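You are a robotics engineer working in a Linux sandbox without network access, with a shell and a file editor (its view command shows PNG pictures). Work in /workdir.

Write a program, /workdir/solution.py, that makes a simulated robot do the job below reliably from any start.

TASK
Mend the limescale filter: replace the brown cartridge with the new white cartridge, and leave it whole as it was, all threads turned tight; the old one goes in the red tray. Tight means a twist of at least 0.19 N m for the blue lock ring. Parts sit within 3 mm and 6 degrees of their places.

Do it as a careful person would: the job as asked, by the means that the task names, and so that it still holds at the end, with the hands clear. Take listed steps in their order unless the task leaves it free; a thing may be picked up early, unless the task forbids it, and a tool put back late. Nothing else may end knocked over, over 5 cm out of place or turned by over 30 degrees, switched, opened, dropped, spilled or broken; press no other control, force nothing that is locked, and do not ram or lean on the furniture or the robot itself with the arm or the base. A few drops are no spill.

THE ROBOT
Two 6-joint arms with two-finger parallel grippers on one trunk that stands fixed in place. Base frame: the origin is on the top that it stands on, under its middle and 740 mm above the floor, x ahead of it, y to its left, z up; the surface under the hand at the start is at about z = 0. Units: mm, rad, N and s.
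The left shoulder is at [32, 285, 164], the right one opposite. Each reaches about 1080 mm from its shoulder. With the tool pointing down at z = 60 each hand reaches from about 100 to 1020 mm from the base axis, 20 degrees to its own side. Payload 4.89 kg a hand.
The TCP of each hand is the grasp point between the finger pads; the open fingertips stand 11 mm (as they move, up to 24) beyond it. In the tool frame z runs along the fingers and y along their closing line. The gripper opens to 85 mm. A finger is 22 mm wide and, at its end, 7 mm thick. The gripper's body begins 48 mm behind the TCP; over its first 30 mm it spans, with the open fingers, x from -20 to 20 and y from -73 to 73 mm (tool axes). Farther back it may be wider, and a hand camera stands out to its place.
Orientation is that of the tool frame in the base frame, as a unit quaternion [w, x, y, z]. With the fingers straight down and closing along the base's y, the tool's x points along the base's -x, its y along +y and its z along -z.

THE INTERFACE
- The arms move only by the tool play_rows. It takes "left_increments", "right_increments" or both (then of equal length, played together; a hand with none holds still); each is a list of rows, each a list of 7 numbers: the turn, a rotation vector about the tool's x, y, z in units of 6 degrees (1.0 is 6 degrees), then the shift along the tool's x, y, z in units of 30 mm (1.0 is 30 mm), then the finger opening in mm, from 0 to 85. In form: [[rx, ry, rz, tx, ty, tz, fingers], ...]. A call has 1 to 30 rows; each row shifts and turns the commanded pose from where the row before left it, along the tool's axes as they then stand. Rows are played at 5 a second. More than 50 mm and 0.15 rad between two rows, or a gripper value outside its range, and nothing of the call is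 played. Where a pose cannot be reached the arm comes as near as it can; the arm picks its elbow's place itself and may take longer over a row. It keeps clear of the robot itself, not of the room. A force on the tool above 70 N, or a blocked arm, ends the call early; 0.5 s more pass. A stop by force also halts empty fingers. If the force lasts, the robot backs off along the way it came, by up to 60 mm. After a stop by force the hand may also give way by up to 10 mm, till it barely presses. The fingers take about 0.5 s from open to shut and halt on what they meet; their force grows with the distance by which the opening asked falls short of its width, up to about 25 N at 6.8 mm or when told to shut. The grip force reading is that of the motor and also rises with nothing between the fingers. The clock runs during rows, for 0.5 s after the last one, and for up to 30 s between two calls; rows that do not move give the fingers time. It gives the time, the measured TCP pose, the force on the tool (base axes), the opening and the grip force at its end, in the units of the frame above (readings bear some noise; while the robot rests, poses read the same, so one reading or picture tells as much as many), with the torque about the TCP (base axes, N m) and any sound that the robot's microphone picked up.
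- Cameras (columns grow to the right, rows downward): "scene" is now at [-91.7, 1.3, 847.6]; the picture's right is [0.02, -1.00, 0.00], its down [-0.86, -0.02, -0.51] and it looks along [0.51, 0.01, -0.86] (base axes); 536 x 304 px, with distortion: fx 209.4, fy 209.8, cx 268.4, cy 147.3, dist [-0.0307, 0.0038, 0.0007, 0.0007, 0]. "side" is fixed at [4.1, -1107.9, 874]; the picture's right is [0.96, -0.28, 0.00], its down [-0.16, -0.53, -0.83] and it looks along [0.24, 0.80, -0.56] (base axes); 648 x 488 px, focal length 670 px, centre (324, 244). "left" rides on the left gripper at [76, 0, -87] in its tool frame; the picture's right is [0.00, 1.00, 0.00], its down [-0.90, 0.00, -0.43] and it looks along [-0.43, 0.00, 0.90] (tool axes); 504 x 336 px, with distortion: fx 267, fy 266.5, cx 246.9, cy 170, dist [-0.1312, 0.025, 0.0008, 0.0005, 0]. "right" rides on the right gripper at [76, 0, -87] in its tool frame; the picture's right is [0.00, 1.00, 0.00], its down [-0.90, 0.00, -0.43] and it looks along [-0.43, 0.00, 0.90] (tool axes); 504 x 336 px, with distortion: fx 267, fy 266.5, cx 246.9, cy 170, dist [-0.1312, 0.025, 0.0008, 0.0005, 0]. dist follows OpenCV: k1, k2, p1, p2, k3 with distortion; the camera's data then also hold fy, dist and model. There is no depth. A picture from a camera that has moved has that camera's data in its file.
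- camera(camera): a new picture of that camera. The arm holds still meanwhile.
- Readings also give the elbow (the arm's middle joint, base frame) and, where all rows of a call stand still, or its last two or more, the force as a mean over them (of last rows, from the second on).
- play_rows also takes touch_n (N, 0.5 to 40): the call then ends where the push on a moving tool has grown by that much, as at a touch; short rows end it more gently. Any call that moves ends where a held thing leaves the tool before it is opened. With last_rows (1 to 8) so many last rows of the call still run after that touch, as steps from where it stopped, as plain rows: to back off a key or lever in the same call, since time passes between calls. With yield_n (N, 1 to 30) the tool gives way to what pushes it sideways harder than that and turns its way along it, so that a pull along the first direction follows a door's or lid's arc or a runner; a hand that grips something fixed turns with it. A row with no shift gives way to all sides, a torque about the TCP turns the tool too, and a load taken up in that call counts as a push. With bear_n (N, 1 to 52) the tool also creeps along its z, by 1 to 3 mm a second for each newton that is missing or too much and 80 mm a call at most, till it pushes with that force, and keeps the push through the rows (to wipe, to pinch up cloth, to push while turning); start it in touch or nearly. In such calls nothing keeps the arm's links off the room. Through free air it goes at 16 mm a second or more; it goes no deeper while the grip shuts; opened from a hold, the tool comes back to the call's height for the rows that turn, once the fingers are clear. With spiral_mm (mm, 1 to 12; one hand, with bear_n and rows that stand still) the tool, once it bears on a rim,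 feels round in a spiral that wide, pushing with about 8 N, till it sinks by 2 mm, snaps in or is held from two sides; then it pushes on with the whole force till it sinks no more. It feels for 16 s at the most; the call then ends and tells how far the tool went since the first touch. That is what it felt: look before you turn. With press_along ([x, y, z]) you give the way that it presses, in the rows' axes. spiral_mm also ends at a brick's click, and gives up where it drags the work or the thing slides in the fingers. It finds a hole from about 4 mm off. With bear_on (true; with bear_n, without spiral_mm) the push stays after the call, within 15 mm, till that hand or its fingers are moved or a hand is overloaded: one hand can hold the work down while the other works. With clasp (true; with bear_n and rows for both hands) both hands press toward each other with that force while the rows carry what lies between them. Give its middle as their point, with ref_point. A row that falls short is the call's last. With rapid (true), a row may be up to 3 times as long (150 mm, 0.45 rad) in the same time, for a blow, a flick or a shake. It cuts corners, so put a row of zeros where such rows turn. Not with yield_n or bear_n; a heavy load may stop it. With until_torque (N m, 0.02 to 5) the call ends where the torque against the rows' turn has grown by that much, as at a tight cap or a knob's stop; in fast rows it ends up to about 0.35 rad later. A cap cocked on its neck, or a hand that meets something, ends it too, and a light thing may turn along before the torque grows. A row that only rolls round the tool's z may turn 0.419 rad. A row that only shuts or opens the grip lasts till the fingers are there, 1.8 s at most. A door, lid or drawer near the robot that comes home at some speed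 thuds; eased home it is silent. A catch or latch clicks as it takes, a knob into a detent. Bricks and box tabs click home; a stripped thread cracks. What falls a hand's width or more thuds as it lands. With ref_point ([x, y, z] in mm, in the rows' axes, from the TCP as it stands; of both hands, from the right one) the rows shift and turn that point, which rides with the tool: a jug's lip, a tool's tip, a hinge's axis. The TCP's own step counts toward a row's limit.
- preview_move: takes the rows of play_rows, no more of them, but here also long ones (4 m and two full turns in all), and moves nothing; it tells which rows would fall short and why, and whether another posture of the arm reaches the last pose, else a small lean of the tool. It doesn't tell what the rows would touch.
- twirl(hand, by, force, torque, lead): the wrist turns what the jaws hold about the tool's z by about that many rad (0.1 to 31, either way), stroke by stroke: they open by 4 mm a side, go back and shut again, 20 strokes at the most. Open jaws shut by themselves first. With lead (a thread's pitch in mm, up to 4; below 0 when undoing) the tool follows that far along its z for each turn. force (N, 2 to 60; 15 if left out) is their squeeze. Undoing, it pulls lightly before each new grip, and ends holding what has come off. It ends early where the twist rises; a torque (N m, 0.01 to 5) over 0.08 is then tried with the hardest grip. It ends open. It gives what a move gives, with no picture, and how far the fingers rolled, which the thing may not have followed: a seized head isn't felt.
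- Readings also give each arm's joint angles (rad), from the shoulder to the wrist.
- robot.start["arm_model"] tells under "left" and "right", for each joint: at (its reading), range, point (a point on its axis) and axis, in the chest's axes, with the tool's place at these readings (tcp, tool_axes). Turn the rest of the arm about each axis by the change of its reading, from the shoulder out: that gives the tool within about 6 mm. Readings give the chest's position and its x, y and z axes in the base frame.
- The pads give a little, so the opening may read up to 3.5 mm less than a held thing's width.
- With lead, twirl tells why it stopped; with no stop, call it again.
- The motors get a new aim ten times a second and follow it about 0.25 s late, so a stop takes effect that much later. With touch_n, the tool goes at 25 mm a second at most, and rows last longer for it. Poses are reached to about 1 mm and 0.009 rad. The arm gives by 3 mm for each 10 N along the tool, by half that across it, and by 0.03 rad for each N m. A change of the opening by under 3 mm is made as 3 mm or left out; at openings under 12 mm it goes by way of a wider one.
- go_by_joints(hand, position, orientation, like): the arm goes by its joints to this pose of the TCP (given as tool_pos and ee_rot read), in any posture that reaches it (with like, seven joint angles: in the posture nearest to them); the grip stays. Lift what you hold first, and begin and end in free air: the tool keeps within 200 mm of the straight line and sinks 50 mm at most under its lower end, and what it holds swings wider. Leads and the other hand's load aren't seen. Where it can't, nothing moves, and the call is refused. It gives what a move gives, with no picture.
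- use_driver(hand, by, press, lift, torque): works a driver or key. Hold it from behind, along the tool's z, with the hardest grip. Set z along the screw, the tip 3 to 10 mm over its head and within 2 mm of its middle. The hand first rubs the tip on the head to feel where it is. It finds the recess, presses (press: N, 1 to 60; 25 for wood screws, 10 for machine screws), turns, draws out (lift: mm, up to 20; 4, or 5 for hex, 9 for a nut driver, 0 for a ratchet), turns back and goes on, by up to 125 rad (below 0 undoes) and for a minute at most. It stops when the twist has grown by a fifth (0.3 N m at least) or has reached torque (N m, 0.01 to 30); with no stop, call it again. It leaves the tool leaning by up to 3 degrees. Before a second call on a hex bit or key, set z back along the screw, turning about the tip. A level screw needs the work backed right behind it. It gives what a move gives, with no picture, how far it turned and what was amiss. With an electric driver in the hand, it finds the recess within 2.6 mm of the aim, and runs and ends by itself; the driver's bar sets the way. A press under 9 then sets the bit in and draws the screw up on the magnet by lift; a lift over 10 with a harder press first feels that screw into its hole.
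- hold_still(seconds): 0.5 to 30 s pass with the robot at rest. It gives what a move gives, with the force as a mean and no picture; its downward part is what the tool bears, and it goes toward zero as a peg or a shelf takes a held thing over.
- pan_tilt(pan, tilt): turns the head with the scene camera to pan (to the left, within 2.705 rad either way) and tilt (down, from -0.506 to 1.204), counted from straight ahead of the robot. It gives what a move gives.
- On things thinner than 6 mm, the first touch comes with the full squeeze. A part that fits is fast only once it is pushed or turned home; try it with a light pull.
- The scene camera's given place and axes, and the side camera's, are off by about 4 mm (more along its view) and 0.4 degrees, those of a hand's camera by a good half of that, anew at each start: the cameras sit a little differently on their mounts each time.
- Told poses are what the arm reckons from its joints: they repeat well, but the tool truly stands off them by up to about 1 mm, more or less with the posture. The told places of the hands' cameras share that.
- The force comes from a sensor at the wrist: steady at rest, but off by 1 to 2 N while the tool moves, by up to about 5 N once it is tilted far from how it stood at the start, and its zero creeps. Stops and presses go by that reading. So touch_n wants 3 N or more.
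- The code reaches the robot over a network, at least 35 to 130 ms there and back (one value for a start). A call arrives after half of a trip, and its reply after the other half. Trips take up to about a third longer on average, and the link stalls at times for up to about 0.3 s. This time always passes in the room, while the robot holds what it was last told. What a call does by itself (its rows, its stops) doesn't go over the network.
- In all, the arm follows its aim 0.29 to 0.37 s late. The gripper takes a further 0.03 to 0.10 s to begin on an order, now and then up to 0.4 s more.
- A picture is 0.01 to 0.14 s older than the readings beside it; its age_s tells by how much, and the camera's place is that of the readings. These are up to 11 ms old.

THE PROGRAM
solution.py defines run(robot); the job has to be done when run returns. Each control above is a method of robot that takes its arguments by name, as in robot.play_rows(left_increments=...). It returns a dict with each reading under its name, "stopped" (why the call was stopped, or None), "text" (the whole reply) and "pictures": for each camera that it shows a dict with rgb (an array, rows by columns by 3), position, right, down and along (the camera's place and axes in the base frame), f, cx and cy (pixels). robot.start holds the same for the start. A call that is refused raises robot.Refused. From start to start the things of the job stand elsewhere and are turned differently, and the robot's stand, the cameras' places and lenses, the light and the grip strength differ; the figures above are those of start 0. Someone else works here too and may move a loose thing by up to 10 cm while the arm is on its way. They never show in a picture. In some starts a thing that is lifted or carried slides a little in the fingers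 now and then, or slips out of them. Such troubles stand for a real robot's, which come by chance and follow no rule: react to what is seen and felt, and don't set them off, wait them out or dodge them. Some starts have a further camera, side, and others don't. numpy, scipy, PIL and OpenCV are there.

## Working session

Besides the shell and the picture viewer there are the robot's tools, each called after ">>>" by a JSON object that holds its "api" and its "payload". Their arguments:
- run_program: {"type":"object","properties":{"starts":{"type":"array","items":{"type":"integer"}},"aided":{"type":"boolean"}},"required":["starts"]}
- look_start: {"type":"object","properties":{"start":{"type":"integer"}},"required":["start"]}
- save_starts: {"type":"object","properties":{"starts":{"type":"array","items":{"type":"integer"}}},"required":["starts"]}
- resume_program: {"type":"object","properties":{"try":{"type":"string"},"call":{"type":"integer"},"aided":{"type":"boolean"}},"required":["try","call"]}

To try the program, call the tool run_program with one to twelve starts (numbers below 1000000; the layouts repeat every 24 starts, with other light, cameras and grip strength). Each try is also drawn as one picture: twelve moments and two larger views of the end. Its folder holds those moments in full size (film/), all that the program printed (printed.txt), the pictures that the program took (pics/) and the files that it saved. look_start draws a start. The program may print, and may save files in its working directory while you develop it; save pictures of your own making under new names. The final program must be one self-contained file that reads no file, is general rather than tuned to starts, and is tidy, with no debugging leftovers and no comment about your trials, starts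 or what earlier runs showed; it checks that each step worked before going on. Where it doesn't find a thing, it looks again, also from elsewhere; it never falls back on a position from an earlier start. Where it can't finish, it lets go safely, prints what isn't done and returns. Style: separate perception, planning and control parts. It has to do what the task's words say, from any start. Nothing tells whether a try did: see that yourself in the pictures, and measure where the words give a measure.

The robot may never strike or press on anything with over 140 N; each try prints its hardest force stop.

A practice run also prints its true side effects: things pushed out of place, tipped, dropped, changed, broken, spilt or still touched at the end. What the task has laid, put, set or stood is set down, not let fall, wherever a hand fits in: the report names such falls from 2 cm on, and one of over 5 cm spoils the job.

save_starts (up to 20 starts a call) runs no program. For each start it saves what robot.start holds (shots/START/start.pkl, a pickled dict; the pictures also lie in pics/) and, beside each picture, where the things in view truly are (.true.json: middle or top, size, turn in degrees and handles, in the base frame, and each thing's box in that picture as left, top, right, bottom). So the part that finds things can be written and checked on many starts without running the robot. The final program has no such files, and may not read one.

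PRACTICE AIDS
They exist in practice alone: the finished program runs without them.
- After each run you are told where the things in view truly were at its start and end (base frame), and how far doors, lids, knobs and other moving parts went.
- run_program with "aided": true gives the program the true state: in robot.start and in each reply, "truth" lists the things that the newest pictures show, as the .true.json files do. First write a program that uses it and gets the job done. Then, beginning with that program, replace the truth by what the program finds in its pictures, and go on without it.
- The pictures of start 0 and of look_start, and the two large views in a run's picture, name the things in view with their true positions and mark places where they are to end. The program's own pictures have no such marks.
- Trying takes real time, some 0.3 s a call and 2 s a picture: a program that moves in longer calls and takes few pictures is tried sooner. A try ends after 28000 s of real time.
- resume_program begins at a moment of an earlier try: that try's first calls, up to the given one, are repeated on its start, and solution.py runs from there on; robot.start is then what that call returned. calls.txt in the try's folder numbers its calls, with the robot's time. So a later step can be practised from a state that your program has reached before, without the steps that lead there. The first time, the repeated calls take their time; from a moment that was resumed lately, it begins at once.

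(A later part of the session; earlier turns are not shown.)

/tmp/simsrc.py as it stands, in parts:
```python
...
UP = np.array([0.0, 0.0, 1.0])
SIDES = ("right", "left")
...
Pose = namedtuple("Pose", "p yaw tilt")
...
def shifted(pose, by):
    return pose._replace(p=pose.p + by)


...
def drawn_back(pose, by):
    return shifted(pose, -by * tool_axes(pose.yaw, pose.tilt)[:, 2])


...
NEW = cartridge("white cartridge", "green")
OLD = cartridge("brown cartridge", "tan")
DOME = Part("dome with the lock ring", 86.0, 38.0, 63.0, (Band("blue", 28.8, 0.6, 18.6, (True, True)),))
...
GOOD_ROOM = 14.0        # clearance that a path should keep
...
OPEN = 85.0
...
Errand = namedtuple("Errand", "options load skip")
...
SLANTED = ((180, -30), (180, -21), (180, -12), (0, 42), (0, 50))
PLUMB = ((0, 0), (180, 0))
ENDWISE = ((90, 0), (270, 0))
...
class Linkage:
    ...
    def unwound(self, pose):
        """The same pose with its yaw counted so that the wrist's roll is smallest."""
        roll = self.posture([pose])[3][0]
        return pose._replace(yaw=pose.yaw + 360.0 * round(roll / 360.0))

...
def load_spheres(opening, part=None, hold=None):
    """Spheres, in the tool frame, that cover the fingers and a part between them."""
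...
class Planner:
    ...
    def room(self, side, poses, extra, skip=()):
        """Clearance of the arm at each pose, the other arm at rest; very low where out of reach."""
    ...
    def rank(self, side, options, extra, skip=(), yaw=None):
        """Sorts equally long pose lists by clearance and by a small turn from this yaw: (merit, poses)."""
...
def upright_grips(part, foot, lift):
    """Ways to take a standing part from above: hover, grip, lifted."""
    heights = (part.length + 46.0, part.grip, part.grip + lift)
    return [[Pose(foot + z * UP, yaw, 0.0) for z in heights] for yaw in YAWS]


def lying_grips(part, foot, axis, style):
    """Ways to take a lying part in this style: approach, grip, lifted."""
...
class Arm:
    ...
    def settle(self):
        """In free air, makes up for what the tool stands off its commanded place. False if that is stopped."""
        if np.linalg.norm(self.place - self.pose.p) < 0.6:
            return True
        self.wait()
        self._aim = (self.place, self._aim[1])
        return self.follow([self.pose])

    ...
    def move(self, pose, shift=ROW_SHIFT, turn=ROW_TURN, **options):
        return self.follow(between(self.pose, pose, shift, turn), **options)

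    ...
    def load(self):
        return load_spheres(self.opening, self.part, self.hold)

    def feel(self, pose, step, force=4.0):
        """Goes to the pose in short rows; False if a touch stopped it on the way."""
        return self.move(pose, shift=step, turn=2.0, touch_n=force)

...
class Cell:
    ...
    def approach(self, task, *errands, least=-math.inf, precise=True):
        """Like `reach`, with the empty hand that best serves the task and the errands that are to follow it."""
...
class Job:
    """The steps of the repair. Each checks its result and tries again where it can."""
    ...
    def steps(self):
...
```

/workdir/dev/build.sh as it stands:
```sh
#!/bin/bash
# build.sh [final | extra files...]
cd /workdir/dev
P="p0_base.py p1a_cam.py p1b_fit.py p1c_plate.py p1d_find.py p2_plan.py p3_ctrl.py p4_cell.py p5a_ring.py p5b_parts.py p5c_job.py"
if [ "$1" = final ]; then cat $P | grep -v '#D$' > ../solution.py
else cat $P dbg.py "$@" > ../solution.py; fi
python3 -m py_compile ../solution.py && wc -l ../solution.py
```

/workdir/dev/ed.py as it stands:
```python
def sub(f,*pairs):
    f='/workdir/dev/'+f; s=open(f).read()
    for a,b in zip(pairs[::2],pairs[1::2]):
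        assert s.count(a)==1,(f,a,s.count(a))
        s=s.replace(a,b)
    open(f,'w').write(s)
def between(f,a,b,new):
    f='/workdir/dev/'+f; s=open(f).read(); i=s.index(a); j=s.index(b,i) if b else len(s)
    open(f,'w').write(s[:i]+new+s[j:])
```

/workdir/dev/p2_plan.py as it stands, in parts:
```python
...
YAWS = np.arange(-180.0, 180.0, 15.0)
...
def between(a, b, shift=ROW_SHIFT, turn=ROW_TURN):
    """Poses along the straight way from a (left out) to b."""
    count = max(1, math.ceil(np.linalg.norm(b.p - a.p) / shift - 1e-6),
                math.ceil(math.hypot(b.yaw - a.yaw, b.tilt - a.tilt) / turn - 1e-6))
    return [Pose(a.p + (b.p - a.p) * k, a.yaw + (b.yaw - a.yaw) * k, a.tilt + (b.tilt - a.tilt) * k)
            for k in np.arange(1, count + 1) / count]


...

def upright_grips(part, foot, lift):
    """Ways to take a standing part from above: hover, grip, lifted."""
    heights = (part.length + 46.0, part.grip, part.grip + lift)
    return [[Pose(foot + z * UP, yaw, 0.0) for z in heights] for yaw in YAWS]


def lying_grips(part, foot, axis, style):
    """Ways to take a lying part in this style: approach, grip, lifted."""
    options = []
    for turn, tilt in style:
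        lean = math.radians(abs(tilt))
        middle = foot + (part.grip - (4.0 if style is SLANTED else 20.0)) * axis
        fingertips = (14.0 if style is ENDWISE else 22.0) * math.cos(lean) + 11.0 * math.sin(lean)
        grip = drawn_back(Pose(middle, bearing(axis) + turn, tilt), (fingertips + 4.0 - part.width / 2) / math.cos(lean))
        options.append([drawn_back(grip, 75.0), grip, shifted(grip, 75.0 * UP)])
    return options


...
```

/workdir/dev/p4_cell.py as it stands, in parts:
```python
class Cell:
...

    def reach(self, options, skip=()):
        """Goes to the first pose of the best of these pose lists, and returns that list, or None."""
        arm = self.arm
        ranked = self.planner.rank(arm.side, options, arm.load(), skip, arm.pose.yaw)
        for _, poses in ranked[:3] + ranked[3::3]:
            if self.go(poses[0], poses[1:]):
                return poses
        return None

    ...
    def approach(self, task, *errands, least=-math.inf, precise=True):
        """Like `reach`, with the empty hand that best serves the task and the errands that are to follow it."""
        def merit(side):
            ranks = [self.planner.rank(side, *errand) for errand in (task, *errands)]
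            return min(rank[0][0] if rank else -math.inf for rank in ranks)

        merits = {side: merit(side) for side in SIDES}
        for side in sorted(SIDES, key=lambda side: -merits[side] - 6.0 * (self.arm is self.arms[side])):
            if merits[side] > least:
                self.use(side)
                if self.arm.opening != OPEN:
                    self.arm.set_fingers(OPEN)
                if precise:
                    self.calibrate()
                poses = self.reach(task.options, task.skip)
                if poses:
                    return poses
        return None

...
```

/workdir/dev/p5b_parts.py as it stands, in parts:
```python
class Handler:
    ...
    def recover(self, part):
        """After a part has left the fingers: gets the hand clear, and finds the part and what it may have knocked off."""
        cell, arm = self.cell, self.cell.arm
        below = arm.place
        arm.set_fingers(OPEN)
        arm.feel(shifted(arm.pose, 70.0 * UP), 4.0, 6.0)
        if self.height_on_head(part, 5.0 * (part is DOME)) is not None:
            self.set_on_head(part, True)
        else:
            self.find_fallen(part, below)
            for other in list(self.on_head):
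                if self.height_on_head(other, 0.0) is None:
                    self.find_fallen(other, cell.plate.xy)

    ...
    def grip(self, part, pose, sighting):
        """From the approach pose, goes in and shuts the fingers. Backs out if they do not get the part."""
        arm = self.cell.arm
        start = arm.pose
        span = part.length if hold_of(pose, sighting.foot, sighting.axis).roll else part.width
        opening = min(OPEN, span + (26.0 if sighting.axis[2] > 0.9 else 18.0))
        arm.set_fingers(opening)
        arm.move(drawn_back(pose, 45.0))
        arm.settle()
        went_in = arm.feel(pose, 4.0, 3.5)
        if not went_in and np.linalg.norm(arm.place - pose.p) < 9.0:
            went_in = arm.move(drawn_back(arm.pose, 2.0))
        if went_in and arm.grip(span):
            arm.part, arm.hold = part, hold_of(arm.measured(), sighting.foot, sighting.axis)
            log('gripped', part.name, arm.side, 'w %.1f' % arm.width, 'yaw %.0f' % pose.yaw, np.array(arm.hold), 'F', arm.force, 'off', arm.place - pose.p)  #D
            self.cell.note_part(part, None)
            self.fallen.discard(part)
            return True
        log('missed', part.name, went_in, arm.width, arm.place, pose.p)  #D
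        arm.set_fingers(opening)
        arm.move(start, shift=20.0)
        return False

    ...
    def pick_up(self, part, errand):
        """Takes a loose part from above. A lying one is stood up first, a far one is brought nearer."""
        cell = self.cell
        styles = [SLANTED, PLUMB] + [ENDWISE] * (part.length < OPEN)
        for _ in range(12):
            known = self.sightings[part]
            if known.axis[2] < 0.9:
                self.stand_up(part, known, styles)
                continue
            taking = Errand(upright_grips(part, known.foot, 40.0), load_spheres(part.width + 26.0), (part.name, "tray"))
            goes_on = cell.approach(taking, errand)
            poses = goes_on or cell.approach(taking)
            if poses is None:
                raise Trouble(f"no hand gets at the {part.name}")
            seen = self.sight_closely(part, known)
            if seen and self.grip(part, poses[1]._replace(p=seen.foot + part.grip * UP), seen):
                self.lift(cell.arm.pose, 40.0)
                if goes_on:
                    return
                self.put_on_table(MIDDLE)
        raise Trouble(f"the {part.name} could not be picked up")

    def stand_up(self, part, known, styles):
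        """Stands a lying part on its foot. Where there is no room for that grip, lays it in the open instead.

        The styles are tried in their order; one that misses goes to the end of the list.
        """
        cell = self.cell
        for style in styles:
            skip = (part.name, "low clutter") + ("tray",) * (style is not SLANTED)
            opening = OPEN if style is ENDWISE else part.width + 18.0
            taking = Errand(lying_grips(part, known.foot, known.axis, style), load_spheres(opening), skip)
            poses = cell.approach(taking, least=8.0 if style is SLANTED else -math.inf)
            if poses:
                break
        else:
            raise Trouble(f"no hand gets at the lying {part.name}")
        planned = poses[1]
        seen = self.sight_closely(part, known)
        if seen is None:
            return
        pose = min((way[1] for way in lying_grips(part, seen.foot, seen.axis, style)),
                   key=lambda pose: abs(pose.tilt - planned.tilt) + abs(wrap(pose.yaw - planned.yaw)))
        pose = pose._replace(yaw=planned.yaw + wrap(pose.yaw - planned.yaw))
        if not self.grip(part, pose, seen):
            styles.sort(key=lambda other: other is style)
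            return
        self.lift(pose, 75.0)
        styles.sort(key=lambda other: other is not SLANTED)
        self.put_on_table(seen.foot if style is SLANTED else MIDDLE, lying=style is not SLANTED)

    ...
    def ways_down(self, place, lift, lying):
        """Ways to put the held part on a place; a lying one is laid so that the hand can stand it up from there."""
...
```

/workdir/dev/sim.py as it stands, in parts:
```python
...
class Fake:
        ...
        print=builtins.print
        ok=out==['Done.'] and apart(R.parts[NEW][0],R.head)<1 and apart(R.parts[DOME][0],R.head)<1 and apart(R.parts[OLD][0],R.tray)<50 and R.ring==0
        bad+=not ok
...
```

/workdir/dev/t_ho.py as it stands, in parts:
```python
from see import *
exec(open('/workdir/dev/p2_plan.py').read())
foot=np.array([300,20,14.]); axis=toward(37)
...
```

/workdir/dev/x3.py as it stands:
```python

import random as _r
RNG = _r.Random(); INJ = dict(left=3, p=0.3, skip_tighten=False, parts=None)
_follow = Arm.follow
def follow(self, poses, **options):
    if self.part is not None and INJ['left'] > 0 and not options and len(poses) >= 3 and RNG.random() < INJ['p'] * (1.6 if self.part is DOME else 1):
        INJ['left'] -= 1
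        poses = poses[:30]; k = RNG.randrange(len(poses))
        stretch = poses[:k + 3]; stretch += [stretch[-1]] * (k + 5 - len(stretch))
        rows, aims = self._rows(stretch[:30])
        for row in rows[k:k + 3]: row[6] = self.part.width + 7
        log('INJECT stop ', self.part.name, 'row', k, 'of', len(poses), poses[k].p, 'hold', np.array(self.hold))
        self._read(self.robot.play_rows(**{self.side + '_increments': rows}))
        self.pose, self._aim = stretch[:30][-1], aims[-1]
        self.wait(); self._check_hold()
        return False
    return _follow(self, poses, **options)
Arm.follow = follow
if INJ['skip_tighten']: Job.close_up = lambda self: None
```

```bash
cd /workdir/dev && python3 - <<'EOF'
from ed import *
sub('p5b_parts.py','''        cell, arm = self.cell, self.cell.arm

        def errand(spot):
            return Errand(self.ways_down(spot, 40.0, lying), arm.load(), ())
''','''        """Puts the held part on a free place from which it can be taken again."""
        cell, arm = self.cell, self.cell.arm

        def errand(spot):
            ranks = (cell.planner.rank(side, upright_grips(arm.part, spot, 40.0), load_spheres(OPEN)) for side in SIDES)
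            within_reach = any(rank and rank[0][0] > GOOD_ROOM for rank in ranks)
            return Errand(self.ways_down(spot, 40.0, lying) if within_reach else [], arm.load(), ())
''')
EOF
export OMP_NUM_THREADS=1 OPENBLAS_NUM_THREADS=1; python3 sim.py 74 75 0 0; python3 sim.py 236 237 0.04 0.02;  (timeout 540 python3 sim.py 400 560 0.1 0.05 > /tmp/s1.txt &  timeout 540 python3 sim.py 600 760 0.15 0.02 > /tmp/s2.txt; wait); grep -c ok /tmp/s1.txt /tmp/s2.txt; grep -h -v " ok " /tmp/s1.txt /tmp/s2.txt | cut -c1-520
```

```text
74 ok  391 calls 579s cpu 4s
bad 0
236 ok  408 calls 605s cpu 4s
bad 0
/tmp/s1.txt:138
/tmp/s2.txt:135
400 BAD 266 calls 371s cpu 2s L15 head [315. -41.] -162 tray [ 373. -314.] new [156. 123.] lying -152 ['moved dome  [438. -56.]', 'slip white [159.  92.] up', 'slip dome  [416. -46.] lying -109'] ['Stopped: no hand gets at the lying dome with the lock ring. Not done: put the dome back, tighten the lock ring, clear the hands.']
415 BAD 301 calls 432s cpu 3s L8 head [308. -85.] 1 tray [ 210. -286.] new [189. 228.] lying 96 ['moved head [276.   6.]', 'slip white [171. 217.] up', 'slip dome  [ 315. -169.] lying 30'] ['Stopped: no hand gets at the lying dome with the lock ring. Not done: put the dome back, tighten the lock ring, clear the hands.']
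463 BAD 216 calls 329s cpu 4s L12 head [212. -64.] 164 tray [ 365. -269.] new [121. 296.] up ['slip dome  [289.   5.] lying -91'] ['Stopped: no hand gets at the white cartridge. Not done: fit the white cartridge, put the dome back, tighten the lock ring, clear the hands.']
512 BAD 262 calls 408s cpu 2s L8 head [ 282. -103.] 13 tray [ 254. -319.] new [202. 242.] up ['slip white [317.  -9.] lying 152'] ['Stopped: no hand gets at the lying white cartridge. Not done: fit the white cartridge, put the dome back, tighten the lock ring, clear the hands.']
554 BAD 227 calls 346s cpu 2s L11 head [208. -13.] -59 tray [ 365. -147.] new [200. 298.] lying 69 ['moved white [157. 299.]'] ['Stopped: no hand gets at the lying white cartridge. Not done: fit the white cartridge, put the dome back, tighten the lock ring, clear the hands.']
bad 5
610 BAD 252 calls 379s cpu 1s L22 head [360.  32.] -162 tray [ 236. -295.] new [319. 240.] up ['slip dome  [408. 120.] lying -1'] ['Stopped: no hand gets at the lying dome with the lock ring. Not done: put the dome back, tighten the lock ring, clear the hands.']
630 BAD 216 calls 322s cpu 1s L8 head [306.   5.] 34 tray [ 233. -320.] new [176. 227.] up ['slip dome  [410.  15.] up', 'slip brown [ 233. -433.] lying 130', 'moved dome  [481. -18.]'] ['Stopped: no hand gets at the lying brown cartridge. Not done: put the brown cartridge in the red tray, fit the white cartridge, put the dome back, tighten the lock ring, clear the hands.']
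645 BAD 348 calls 535s cpu 4s L2 head [175.  19.] -108 tray [ 234. -307.] new [277. 255.] lying 173 ['moved tray [ 235. -266.]', 'slip white [285. 232.] lying 38', 'slip dome  [80. 62.] up'] ['Stopped: no hand gets at the dome with the lock ring. Not done: put the dome back, tighten the lock ring, clear the hands.']
654 BAD 396 calls 536s cpu 3s L6 head [457.  37.] 59 tray [ 257. -154.] new [226. 121.] up ['slip dome  [477. 140.] lying -81'] ['Done.']
669 BAD 313 calls 412s cpu 3s L18 head [289. -76.] 36 tray [ 209. -289.] new [369. 150.] lying -51 ['slip dome  [241.  21.] lying -114', 'slip dome  [390. -69.] lying 75'] ['Stopped: no hand gets at the lying dome with the lock ring. Not done: put the dome back, tighten the lock ring, clear the hands.']
670 BAD 277 calls 444s cpu 5s L6 head [264. -79.] 171 tray [ 204. -264.] new [137. 293.] up ['slip dome  [ 166. -105.] lying -66', 'slip white [261.  58.] up'] ['Stopped: no hand gets at the lying dome with the lock ring. Not done: put the dome back, tighten the lock ring, clear the hands.']
688 BAD 283 calls 406s cpu 2s L0 head [262. -60.] -172 tray [ 255. -300.] new [100. 185.] lying 41 ['slip dome  [166. -86.] lying -80'] ['Stopped: no hand gets at the lying dome with the lock ring. Not done: put the dome back, tighten the lock ring, clear the hands.']
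695 BAD 268 calls 375s cpu 2s L2 head [400.  14.] 81 tray [ 233. -306.] new [230. 155.] up ['slip dome  [384. 118.] up', 'slip dome  [400. 114.] lying 20'] ['Stopped: no hand gets at the lying dome with the lock ring. Not done: put the dome back, tighten the lock ring, clear the hands.']
702 BAD 327 calls 476s cpu 2s L2 head [177.  10.] 129 tray [ 218. -301.] new [264. 244.] lying -5 ['slip white [242.  87.] up', 'slip dome  [84. 52.] lying -3'] ['Stopped: no hand gets at the lying dome with the lock ring. Not done: put the dome back, tighten the lock ring, clear the hands.']
737 BAD 278 calls 413s cpu 5s L6 head [417. -43.] 127 tray [ 220. -155.] new [240. 236.] lying 158 ['moved head [395.  -7.]', 'slip white [141. 295.] lying -160'] ['Stopped: no hand gets at the lying white cartridge. Not done: fit the white cartridge, put the dome back, tighten the lock ring, clear the hands.']
754 BAD 262 calls 393s cpu 2s L22 head [256.  66.] 7 tray [ 201. -214.] new [188. 260.] up ['moved head [295.  76.]', 'slip dome  [375. 138.] lying -30'] ['Stopped: no hand gets at the lying dome with the lock ring. Not done: put the dome back, tighten the lock ring, clear the hands.']
bad 11
```

```bash
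cd /workdir/dev && cat > sim_dbg.py <<'EOF'
import sys; sys.argv=sys.argv[:1]+sys.argv[1:]
a=sys.argv[1:]; __name__='x'; exec(open('/workdir/dev/sim.py').read())
for spec in a:
    seed,ps,pm=spec.split(','); R=Fake(int(seed),float(ps),float(pm),False); R.seen=(None,)
    job=Job(R)
    try:
        for n,s in job.steps(): s()
        print(seed,'done',{p.name[:5]:v for p,v in R.parts.items()},R.head,R.tray,R.ring); continue
    except Trouble as t: print('##',seed,t,R.events, 'head',R.head,'%.0f'%R.yaw,{p.name[:5]:v[0] for p,v in R.parts.items()}); msg=str(t)
    part=[p for p in R.parts if p.name in msg][0]; f,ax=R.parts[part]; pl=job.cell.planner
    styles=[('S',SLANTED),('P',PLUMB),('E',ENDWISE)] if ax[2]<.9 else [('U',None)]
    for nm,st in styles:
        opts=lying_grips(part,f,ax,st) if st else upright_grips(part,f,40)[::4]
        for side in SIDES:
            res=[]
            for o in opts:
                o=[pl.links[side].unwound(q) for q in o]; ex=load_spheres(OPEN if nm=='E' else part.width+18)
                base=pl.room(side,o,ex,tuple(pl.obstacles)).min()
                w=min([(base,'self')]+[(pl.room(side,o,ex,tuple(k for k in pl.obstacles if k!=n)).min()+1e-3,n[:5]) for n in pl.obstacles if n not in(part.name,'low clutter')])
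                res.append('%s %.0f'%w[::-1])
            print('  ',nm,side,res)
EOF
OMP_NUM_THREADS=1 python3 sim_dbg.py 512,.1,.05 400,.1,.05 415,.1,.05 669,.15,.02 610,.15,.02 654,.15,.02 670,.15,.02 695,.15,.02 754,.15,.02 630,.15,.02 688,.15,.02
```

```text
## 512 no hand gets at the lying white cartridge ['slip white [317.  -9.] lying 152'] head [ 282. -103.] 13 {'brown': array([ 254., -319.,    4.]), 'dome ': array([249.,  23.,   0.]), 'white': array([351., -26.,  14.])}
   S right ['dome  -18', 'dome  -10', 'dome  2', 'dome  -18', 'dome  -15']
   S left ['dome  -18', 'dome  -10', 'dome  2', 'dome  -18', 'dome  -15']
   P right ['head 3', 'head 3']
   P left ['head 3', 'head 3']
   E right ['dome  -15', 'dome  -15']
   E left ['dome  -15', 'dome  -15']
## 400 no hand gets at the lying dome with the lock ring ['moved dome  [438. -56.]', 'slip white [159.  92.] up', 'slip dome  [416. -46.] lying -109'] head [315. -41.] -162 {'brown': array([ 373., -315.,    4.]), 'dome ': array([429.,  -6.,  30.]), 'white': array([315., -41.,  42.])}
   S right ['head -0', 'head 0', 'head -1', 'head 2', 'head 4']
   S left ['head -0', 'head 0', 'head -1', 'head 2', 'head 4']
   P right ['head -8', 'head -8']
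   P left ['head -8', 'head -8']
   E right ['head -11', 'head 19']
   E left ['head -11', 'head 19']
## 415 no hand gets at the lying dome with the lock ring ['moved head [276.   6.]', 'slip white [171. 217.] up', 'slip dome  [ 315. -169.] lying 30'] head [276.   6.] 1 {'brown': array([ 210., -286.,    4.]), 'dome ': array([ 278., -190.,   30.]), 'white': array([276.,   6.,  42.])}
   S right ['self -999', 'self -999', 'self -999', 'tall  -15', 'tall  -13']
   S left ['tall  -17', 'tall  -13', 'tall  -11', 'tall  -15', 'tall  -13']
   P right ['tall  -14', 'self -999']
   P left ['tall  -14', 'tall  -14']
   E right ['tray 17', 'tray 17']
   E left ['self -999', 'tray 17']
## 669 no hand gets at the lying dome with the lock ring ['slip dome  [241.  21.] lying -114', 'slip dome  [390. -69.] lying 75'] head [289. -76.] 36 {'brown': array([ 209., -289.,    4.]), 'dome ': array([ 379., -110.,   30.]), 'white': array([289., -76.,  42.])}
   S right ['head 2', 'head 2', 'head 2', 'head 2', 'head 2']
   S left ['head 2', 'head 2', 'head 2', 'head 2', 'head 2']
   P right ['head 2', 'head 2']
   P left ['head 2', 'head 2']
   E right ['head 20', 'head -6']
   E left ['head 20', 'head -6']
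## 610 no hand gets at the lying dome with the lock ring ['slip dome  [408. 120.] lying -1'] head [360.  32.] -162 {'brown': array([ 236., -295.,    4.]), 'dome ': array([366., 121.,  30.]), 'white': array([360.,  32.,  42.])}
   S right ['head 11', 'head 11', 'head 11', 'head 11', 'head 11']
   S left ['head 11', 'head 11', 'head 11', 'head 11', 'head 11']
   P right ['head 4', 'head 4']
   P left ['head 4', 'head 4']
   E right ['head 4', 'head 24']
   E left ['head 4', 'head 24']
654 done {'brown': (array([ 257., -154.,    4.]), array([0., 0., 1.])), 'dome ': (array([457.,  37.,  42.]), array([0., 0., 1.])), 'white': (array([457.,  37.,  42.]), array([0., 0., 1.]))} [457.  37.] [ 257. -154.] 0.003286324556370346
## 670 no hand gets at the lying dome with the lock ring ['slip dome  [ 166. -105.] lying -66', 'slip white [261.  58.] up'] head [264. -79.] 171 {'brown': array([ 205., -264.,    4.]), 'dome ': array([149., -66.,  30.]), 'white': array([264., -79.,  42.])}
   S right ['self -999', 'head 4', 'head 2', 'self -999', 'self -999']
   S left ['self -999', 'self -999', 'self -999', 'head 6', 'brown 5']
   P right ['head -3', 'head -3']
   P left ['head -3', 'self -999']
   E right ['head 17', 'head -17']
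   E left ['head 17', 'head -17']
## 695 no hand gets at the lying dome with the lock ring ['slip dome  [384. 118.] up', 'slip dome  [400. 114.] lying 20'] head [400.  14.] 81 {'brown': array([ 233., -306.,    4.]), 'dome ': array([360., 100.,  30.]), 'white': array([400.,  14.,  42.])}
   S right ['head 2', 'head 2', 'head 2', 'head 3', 'head 3']
   S left ['head 2', 'head 2', 'head 2', 'head 3', 'head 3']
   P right ['head -6', 'head -6']
   P left ['head -6', 'head -6']
   E right ['head -6', 'head 13']
   E left ['head -6', 'head 13']
## 754 no hand gets at the lying dome with the lock ring ['moved head [295.  76.]', 'slip dome  [375. 138.] lying -30'] head [295.  76.] 7 {'brown': array([ 201., -214.,    4.]), 'dome ': array([338., 160.,  30.]), 'white': array([295.,  75.,  42.])}
   S right ['head 4', 'head 3', 'head 3', 'tall  -26', 'tall  -33']
   S left ['self -999', 'self -999', 'self -999', 'head 4', 'head 4']
   P right ['head 1', 'head 1']
   P left ['head 1', 'self -999']
   E right ['head -3', 'head 22']
   E left ['head -3', 'head 22']
## 630 no hand gets at the lying brown cartridge ['slip dome  [410.  15.] up', 'slip brown [ 233. -433.] lying 130', 'moved dome  [481. -18.]'] head [306.   5.] 34 {'brown': array([ 257., -463.,   14.]), 'dome ': array([481., -18.,   0.]), 'white': array([176., 227.,   8.])}
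   S right ['self -999', 'self -999', 'self -999', 'self -999', 'self -999']
   S left ['self -29', 'self -20', 'self -17', 'self -30', 'self -33']
   P right ['self -999', 'self -999']
   P left ['self -8', 'self -8']
   E right ['self -999', 'self -999']
   E left ['tray -9', 'self -34']
## 688 no hand gets at the lying dome with the lock ring ['slip dome  [166. -86.] lying -80'] head [262. -60.] -172 {'brown': array([ 255., -300.,    4.]), 'dome ': array([159., -44.,  30.]), 'white': array([262., -60.,  42.])}
   S right ['self -999', 'self -999', 'head 1', 'self -999', 'self -999']
   S left ['head 2', 'head 1', 'head 1', 'head 2', 'head 2']
   P right ['head -8', 'head -8']
   P left ['head -8', 'head -8']
   E right ['head 16', 'head -20']
   E left ['head 16', 'head -20']
```

```bash
cd /workdir/dev && python3 - <<'EOF'
from ed import *
sub('p4_cell.py','''    def reach(self, options, skip=()):''','''    def reach(self, options, skip=(), load=None):''',
'self.planner.rank(arm.side, options, arm.load(), skip, arm.pose.yaw)','self.planner.rank(arm.side, options, arm.load() if load is None else load, skip, arm.pose.yaw)',
'self.reach(task.options, task.skip)','self.reach(task.options, task.skip, task.load)')
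sub('p5b_parts.py','''        arm.move(drawn_back(pose, 45.0))
        arm.settle()
        went_in = arm.feel(pose, 4.0, 3.5)
''','''        went_in = arm.feel(drawn_back(pose, 45.0), 8.0, 6.0) and arm.settle() and arm.feel(pose, 4.0, 3.5)
''','''        The styles are tried in their order; one that misses goes to the end of the list.
        """
        cell = self.cell
        for style in styles:
            skip = (part.name, "low clutter") + ("tray",) * (style is not SLANTED)
''','''        The styles are tried in their order; one that misses goes to the end of the list. If none has
        room, the hand feels its way down beside the filter's other parts.
        """
        cell = self.cell
        neighbours = ("head", OLD.name, NEW.name, DOME.name)
        for style, beside in [(style, ()) for style in styles] + [(style, neighbours) for style in styles if style is not SLANTED]:
            skip = (part.name, "low clutter", *beside) + ("tray",) * (style is not SLANTED)
''')
EOF
export OMP_NUM_THREADS=1 OPENBLAS_NUM_THREADS=1; sed -i 's/R.ring==0$/R.ring<1/' sim.py;  (timeout 540 python3 sim.py 400 560 0.1 0.05 > /tmp/s1.txt &  timeout 540 python3 sim.py 600 760 0.15 0.02 > /tmp/s2.txt; wait); grep -c ok /tmp/s1.txt /tmp/s2.txt; grep -h -v " ok " /tmp/s1.txt /tmp/s2.txt | sed 's/Not done.*//' | cut -c1-320
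```

```text
/tmp/s1.txt:140
/tmp/s2.txt:142
415 BAD 301 calls 435s cpu 3s L8 head [308. -85.] 1 tray [ 210. -286.] new [189. 228.] lying 96 ['moved head [276.   6.]', 'slip white [171. 217.] up', 'slip dome  [ 315. -169.] lying 30'] ['Stopped: no hand gets at the lying dome with the lock ring. 
463 BAD 216 calls 330s cpu 5s L12 head [212. -64.] 164 tray [ 365. -269.] new [121. 296.] up ['slip dome  [289.   5.] lying -91'] ['Stopped: no hand gets at the white cartridge. 
554 BAD 227 calls 347s cpu 2s L11 head [208. -13.] -59 tray [ 365. -147.] new [200. 298.] lying 69 ['moved white [157. 299.]'] ['Stopped: no hand gets at the lying white cartridge. 
bad 3
630 BAD 216 calls 323s cpu 1s L8 head [306.   5.] 34 tray [ 233. -320.] new [176. 227.] up ['slip dome  [410.  15.] up', 'slip brown [ 233. -433.] lying 130', 'moved dome  [481. -18.]'] ['Stopped: no hand gets at the lying brown cartridge. 
645 BAD 348 calls 538s cpu 4s L2 head [175.  19.] -108 tray [ 234. -307.] new [277. 255.] lying 173 ['moved tray [ 235. -266.]', 'slip white [285. 232.] lying 38', 'slip dome  [80. 62.] up'] ['Stopped: no hand gets at the dome with the lock ring. 
702 BAD 327 calls 479s cpu 2s L2 head [177.  10.] 129 tray [ 218. -301.] new [264. 244.] lying -5 ['slip white [242.  87.] up', 'slip dome  [84. 52.] lying -3'] ['Stopped: no hand gets at the lying dome with the lock ring. 
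737 BAD 278 calls 416s cpu 6s L6 head [417. -43.] 127 tray [ 220. -155.] new [240. 236.] lying 158 ['moved head [395.  -7.]', 'slip white [141. 295.] lying -160'] ['Stopped: no hand gets at the lying white cartridge. 
bad 4
```

```bash
cd /workdir/dev && python3 - <<'EOF'
from ed import *
between('p2_plan.py','def upright_grips(part, foot, lift):','def lying_grips','''def upright_grips(part, foot, lift, tilt=0.0):
    """Ways to take a standing part: approach, grip, lifted."""
    grips = [Pose(foot + part.grip * UP, yaw, tilt) for yaw in YAWS]
    return [[drawn_back(grip, part.length + 46.0 - part.grip), grip, shifted(grip, lift * UP)] for grip in grips]


''')
sub('p5b_parts.py','''            poses = goes_on or cell.approach(taking)
''','''            poses = (goes_on or cell.approach(taking)
                     or cell.approach(taking._replace(options=upright_grips(part, known.foot, 40.0, tilt=45.0))))
''')
EOF
export OMP_NUM_THREADS=1; python3 sim.py 463 464 .1 .05 | cut -c1-300; python3 sim.py 645 646 .15 .02 | cut -c1-400;  python3 sim_dbg.py 554,.1,.05 737,.15,.02 463,.1,.05 645,.15,.02
```

```text
463 ok  446 calls 614s cpu 11s
bad 0
645 ok  518 calls 732s cpu 5s
bad 0
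## 554 no hand gets at the lying white cartridge ['moved white [157. 299.]'] head [208. -13.] -59 {'brown': array([ 365., -147.,    4.]), 'dome ': array([334.,  20.,   0.]), 'white': array([157., 299.,  14.])}
   S right ['self -999', 'self -999', 'self -999', 'self -999', 'self -999']
   S left ['self -999', 'self -999', 'self -999', 'self -999', 'self -999']
   P right ['self -19', 'self -999']
   P left ['self -999', 'self -999']
   E right ['self -8', 'self -40']
   E left ['self -999', 'self -999']
## 737 no hand gets at the lying white cartridge ['moved head [395.  -7.]', 'slip white [141. 295.] lying -160'] head [395.  -7.] 127 {'brown': array([ 220., -155.,    4.]), 'dome ': array([507.,  58.,   0.]), 'white': array([176., 308.,  14.])}
   S right ['self -17', 'self -17', 'self -16', 'self -17', 'self -41']
   S left ['self -999', 'self -999', 'self -999', 'self -999', 'self -999']
   P right ['self -12', 'self -12']
   P left ['self -999', 'self -999']
   E right ['self -35', 'self 0']
   E left ['self -999', 'self -999']
463 done {'brown': (array([ 365., -269.,    4.]), array([0., 0., 1.])), 'dome ': (array([212., -64.,  42.]), array([0., 0., 1.])), 'white': (array([212., -64.,  42.]), array([0., 0., 1.]))} [212. -64.] [ 365. -269.] 0
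645 done {'brown': (array([ 235., -266.,    4.]), array([0., 0., 1.])), 'dome ': (array([175.,  19.,  42.]), array([0., 0., 1.])), 'white': (array([175.,  19.,  42.]), array([0., 0., 1.]))} [175.  19.] [ 235. -266.] 0
```

```bash
cd /workdir/dev && ./build.sh x3.py && python3 lint.py
```

```text
2047 ../solution.py
undefined set()
unused ['__getattr__']
attrs {'append'}
long [1382, 1619, 2009, 2015, 2034]
```

>>> {"api": "run_program", "payload": {"starts": [57,47,63,61,58,66], "aided": true}}

```text
start 57: the program ran to its end; ended at 1174 s after 869 calls; force stops 0; side effects: none; picture: runs/027_start57/film.png
truly, at the start (base frame, mm): limescale filter head middle [130.0, -24.0, 29.0], turned -98.0 degrees; white cartridge middle [112.0, 120.0, 46.0], turned -165.0 degrees; clear filter dome middle [130.0, -24.0, 85.0], turned -98.0 degrees; blue lock ring middle [130.0, -24.0, 52.0], turned -98.0 degrees; brown cartridge middle [130.0, -24.0, 80.0], turned -98.0 degrees; limescale filter leaflet middle [475.0, -367.0, 133.0], turned -96.0 degrees
truly, at the end (base frame, mm): limescale filter head middle [129.0, -22.0, 29.0], turned -97.0 degrees; white cartridge middle [129.0, -22.0, 80.0], turned -121.0 degrees; clear filter dome middle [129.0, -23.0, 85.0], turned -106.0 degrees; blue lock ring middle [129.0, -22.0, 52.0], turned 160.0 degrees; brown cartridge middle [152.0, -278.0, 42.0], turned -142.0 degrees; scale scrap top [153.0, -279.0, 4.0], turned -87.0 degrees; muddy handkerchief middle [-353.0, -832.0, 21.0], its own corners [[-233.0, -752.0, 21.0], [-426.0, -712.0, 21.0], [-467.0, -907.0, 21.0], [-274.0, -947.0, 21.0]], 100% lying open
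Done.

start 47: the program ran to its end; ended at 1264 s after 911 calls; force stops 0; side effects: none; picture: runs/027_start47/film.png
truly, at the start (base frame, mm): limescale filter head middle [238.0, 82.0, 29.0], turned -135.0 degrees; white cartridge middle [225.0, 283.0, 46.0], turned 33.0 degrees; clear filter dome middle [238.0, 82.0, 85.0], turned -135.0 degrees; blue lock ring middle [238.0, 82.0, 52.0], turned -135.0 degrees; brown cartridge middle [238.0, 82.0, 80.0], turned -135.0 degrees; scale scrap top [234.0, -244.0, 4.0], turned -108.0 degrees; blue pyjama top middle [499.0, 418.0, 23.0], its own corners (two of the hem, then the upper outer ends) [[410.0, 398.0, 2.0], [480.0, 339.0, 15.0], [554.0, 330.0, 11.0], [464.0, 519.0, 1.0]], the middle of its top edge [606.0, 384.0, 14.0], 24% lying open; limescale filter leaflet middle [494.0, -339.0, 133.0], turned -96.0 degrees
truly, at the end (base frame, mm): limescale filter head middle [233.0, 84.0, 29.0], turned -79.0 degrees; white cartridge middle [233.0, 84.0, 80.0], turned 31.0 degrees; clear filter dome middle [233.0, 84.0, 85.0], turned -47.0 degrees; blue lock ring middle [233.0, 84.0, 52.0], turned 74.0 degrees; brown cartridge middle [235.0, -243.0, 42.0], turned 105.0 degrees; scale scrap top [234.0, -244.0, 4.0], turned -108.0 degrees; muddy handkerchief middle [-303.0, -782.0, 21.0], its own corners [[-183.0, -702.0, 21.0], [-376.0, -662.0, 21.0], [-417.0, -857.0, 21.0], [-224.0, -897.0, 21.0]], 100% lying open
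Done.

start 63: the program ran to its end; ended at 1150 s after 829 calls; force stops 0; side effects: none; picture: runs/027_start63/film.png
truly, at the start (base frame, mm): limescale filter head middle [306.0, -38.0, 29.0], turned -82.0 degrees; white cartridge middle [228.0, 228.0, 14.0], turned 68.0 degrees; clear filter dome middle [306.0, -38.0, 85.0], turned -82.0 degrees; blue lock ring middle [306.0, -38.0, 52.0], turned -82.0 degrees; brown cartridge middle [306.0, -38.0, 80.0], turned -82.0 degrees; scale scrap top [292.0, -271.0, 4.0], turned -107.0 degrees; limescale filter leaflet middle [627.0, -422.0, 133.0], turned -87.0 degrees; blue pyjama top middle [599.0, 368.0, 23.0], its own corners (two of the hem, then the upper outer ends) [[510.0, 348.0, 2.0], [580.0, 289.0, 15.0], [654.0, 280.0, 11.0], [564.0, 469.0, 1.0]], the middle of its top edge [706.0, 334.0, 14.0], 24% lying open; cartridge stand middle [311.0, 171.0, 10.0], turned -105.0 degrees; red tray middle [292.0, -271.0, 15.0], turned -107.0 degrees
truly, at the end (base frame, mm): limescale filter head middle [306.0, -34.0, 29.0], turned 28.0 degrees; white cartridge middle [306.0, -34.0, 80.0], turned -99.0 degrees; clear filter dome middle [306.0, -34.0, 85.0], turned 29.0 degrees; blue lock ring middle [306.0, -34.0, 52.0], turned 130.0 degrees; brown cartridge middle [291.0, -271.0, 42.0], turned 30.0 degrees; scale scrap top [292.0, -271.0, 4.0], turned -107.0 degrees; muddy handkerchief middle [-203.0, -832.0, 21.0], its own corners [[-83.0, -752.0, 21.0], [-276.0, -712.0, 21.0], [-317.0, -907.0, 21.0], [-124.0, -947.0, 21.0]], 100% lying open
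Done.

start 61: the program ran to its end; ended at 844 s after 573 calls; force stops 0; side effects: none; picture: runs/027_start61/film.png
truly, at the start (base frame, mm): limescale filter head middle [219.0, 83.0, 29.0], turned -115.0 degrees; white cartridge middle [234.0, 242.0, 46.0], turned 162.0 degrees; clear filter dome middle [219.0, 83.0, 85.0], turned -115.0 degrees; blue lock ring middle [219.0, 83.0, 52.0], turned -115.0 degrees; brown cartridge middle [219.0, 83.0, 80.0], turned -115.0 degrees; scale scrap top [220.0, -144.0, 4.0], turned -92.0 degrees; blue pyjama top middle [499.0, 468.0, 23.0], its own corners (two of the hem, then the upper outer ends) [[410.0, 448.0, 2.0], [480.0, 389.0, 15.0], [554.0, 380.0, 11.0], [464.0, 569.0, 1.0]], the middle of its top edge [606.0, 434.0, 14.0], 24% lying open; limescale filter leaflet middle [506.0, -298.0, 133.0], turned -101.0 degrees; red tray middle [220.0, -144.0, 15.0], turned -92.0 degrees
truly, at the end (base frame, mm): limescale filter head middle [219.0, 83.0, 29.0], turned -116.0 degrees; white cartridge middle [219.0, 83.0, 80.0], turned 33.0 degrees; clear filter dome middle [218.0, 84.0, 85.0], turned -118.0 degrees; blue lock ring middle [219.0, 83.0, 52.0], turned -41.0 degrees; brown cartridge middle [219.0, -143.0, 42.0], turned -114.0 degrees; scale scrap top [220.0, -144.0, 4.0], turned -92.0 degrees; muddy handkerchief middle [-303.0, -732.0, 21.0], its own corners [[-183.0, -652.0, 21.0], [-376.0, -612.0, 21.0], [-417.0, -807.0, 21.0], [-224.0, -847.0, 21.0]], 100% lying open
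Done.

start 58: the program ran to its end; ended at 784 s after 566 calls; force stops 0; side effects: none; picture: runs/027_start58/film.png
truly, at the start (base frame, mm): limescale filter head middle [270.0, 8.0, 29.0], turned -36.0 degrees; white cartridge middle [294.0, 229.0, 46.0], turned -50.0 degrees; clear filter dome middle [270.0, 8.0, 85.0], turned -36.0 degrees; blue lock ring middle [270.0, 8.0, 52.0], turned -36.0 degrees; brown cartridge middle [270.0, 8.0, 80.0], turned -36.0 degrees; scale scrap top [317.0, -269.0, 4.0], turned -107.0 degrees; limescale filter leaflet middle [564.0, -365.0, 133.0], turned -78.0 degrees; blue pyjama top middle [549.0, 368.0, 23.0], its own corners (two of the hem, then the upper outer ends) [[460.0, 348.0, 2.0], [530.0, 289.0, 15.0], [604.0, 280.0, 11.0], [514.0, 469.0, 1.0]], the middle of its top edge [656.0, 334.0, 14.0], 24% lying open; red tray middle [317.0, -269.0, 15.0], turned -107.0 degrees
truly, at the end (base frame, mm): limescale filter head middle [271.0, 8.0, 29.0], turned -36.0 degrees; white cartridge middle [271.0, 8.0, 80.0], turned -51.0 degrees; clear filter dome middle [271.0, 8.0, 85.0], turned -29.0 degrees; blue lock ring middle [271.0, 8.0, 52.0], turned 76.0 degrees; brown cartridge middle [317.0, -270.0, 42.0], turned -34.0 degrees; scale scrap top [317.0, -269.0, 4.0], turned -107.0 degrees; muddy handkerchief middle [-253.0, -832.0, 21.0], its own corners [[-133.0, -752.0, 21.0], [-326.0, -712.0, 21.0], [-367.0, -907.0, 21.0], [-174.0, -947.0, 21.0]], 100% lying open
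Done.

start 66: the program ran to its end; ended at 802 s after 536 calls; force stops 0; side effects: none; picture: runs/027_start66/film.png
truly, at the start (base frame, mm): limescale filter head middle [225.0, 40.0, 29.0], turned -36.0 degrees; white cartridge middle [201.0, 232.0, 46.0], turned 60.0 degrees; clear filter dome middle [225.0, 40.0, 85.0], turned -36.0 degrees; blue lock ring middle [225.0, 40.0, 52.0], turned -36.0 degrees; brown cartridge middle [225.0, 40.0, 80.0], turned -36.0 degrees; scale scrap top [227.0, -246.0, 4.0], turned -81.0 degrees; blue pyjama top middle [449.0, 368.0, 23.0], its own corners (two of the hem, then the upper outer ends) [[360.0, 348.0, 2.0], [430.0, 289.0, 15.0], [504.0, 280.0, 11.0], [414.0, 469.0, 1.0]], the middle of its top edge [556.0, 334.0, 14.0], 24% lying open; limescale filter leaflet middle [487.0, -397.0, 133.0], turned -86.0 degrees; cartridge stand middle [189.0, 194.0, 10.0], turned -86.0 degrees
truly, at the end (base frame, mm): limescale filter head middle [226.0, 40.0, 29.0], turned 6.0 degrees; white cartridge middle [227.0, 40.0, 80.0], turned 60.0 degrees; clear filter dome middle [227.0, 40.0, 85.0], turned 3.0 degrees; blue lock ring middle [226.0, 40.0, 52.0], turned 69.0 degrees; brown cartridge middle [227.0, -246.0, 42.0], turned 6.0 degrees; scale scrap top [227.0, -246.0, 4.0], turned -81.0 degrees; muddy handkerchief middle [-353.0, -832.0, 21.0], its own corners [[-233.0, -752.0, 21.0], [-426.0, -712.0, 21.0], [-467.0, -907.0, 21.0], [-274.0, -947.0, 21.0]], 100% lying open
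Done.
```

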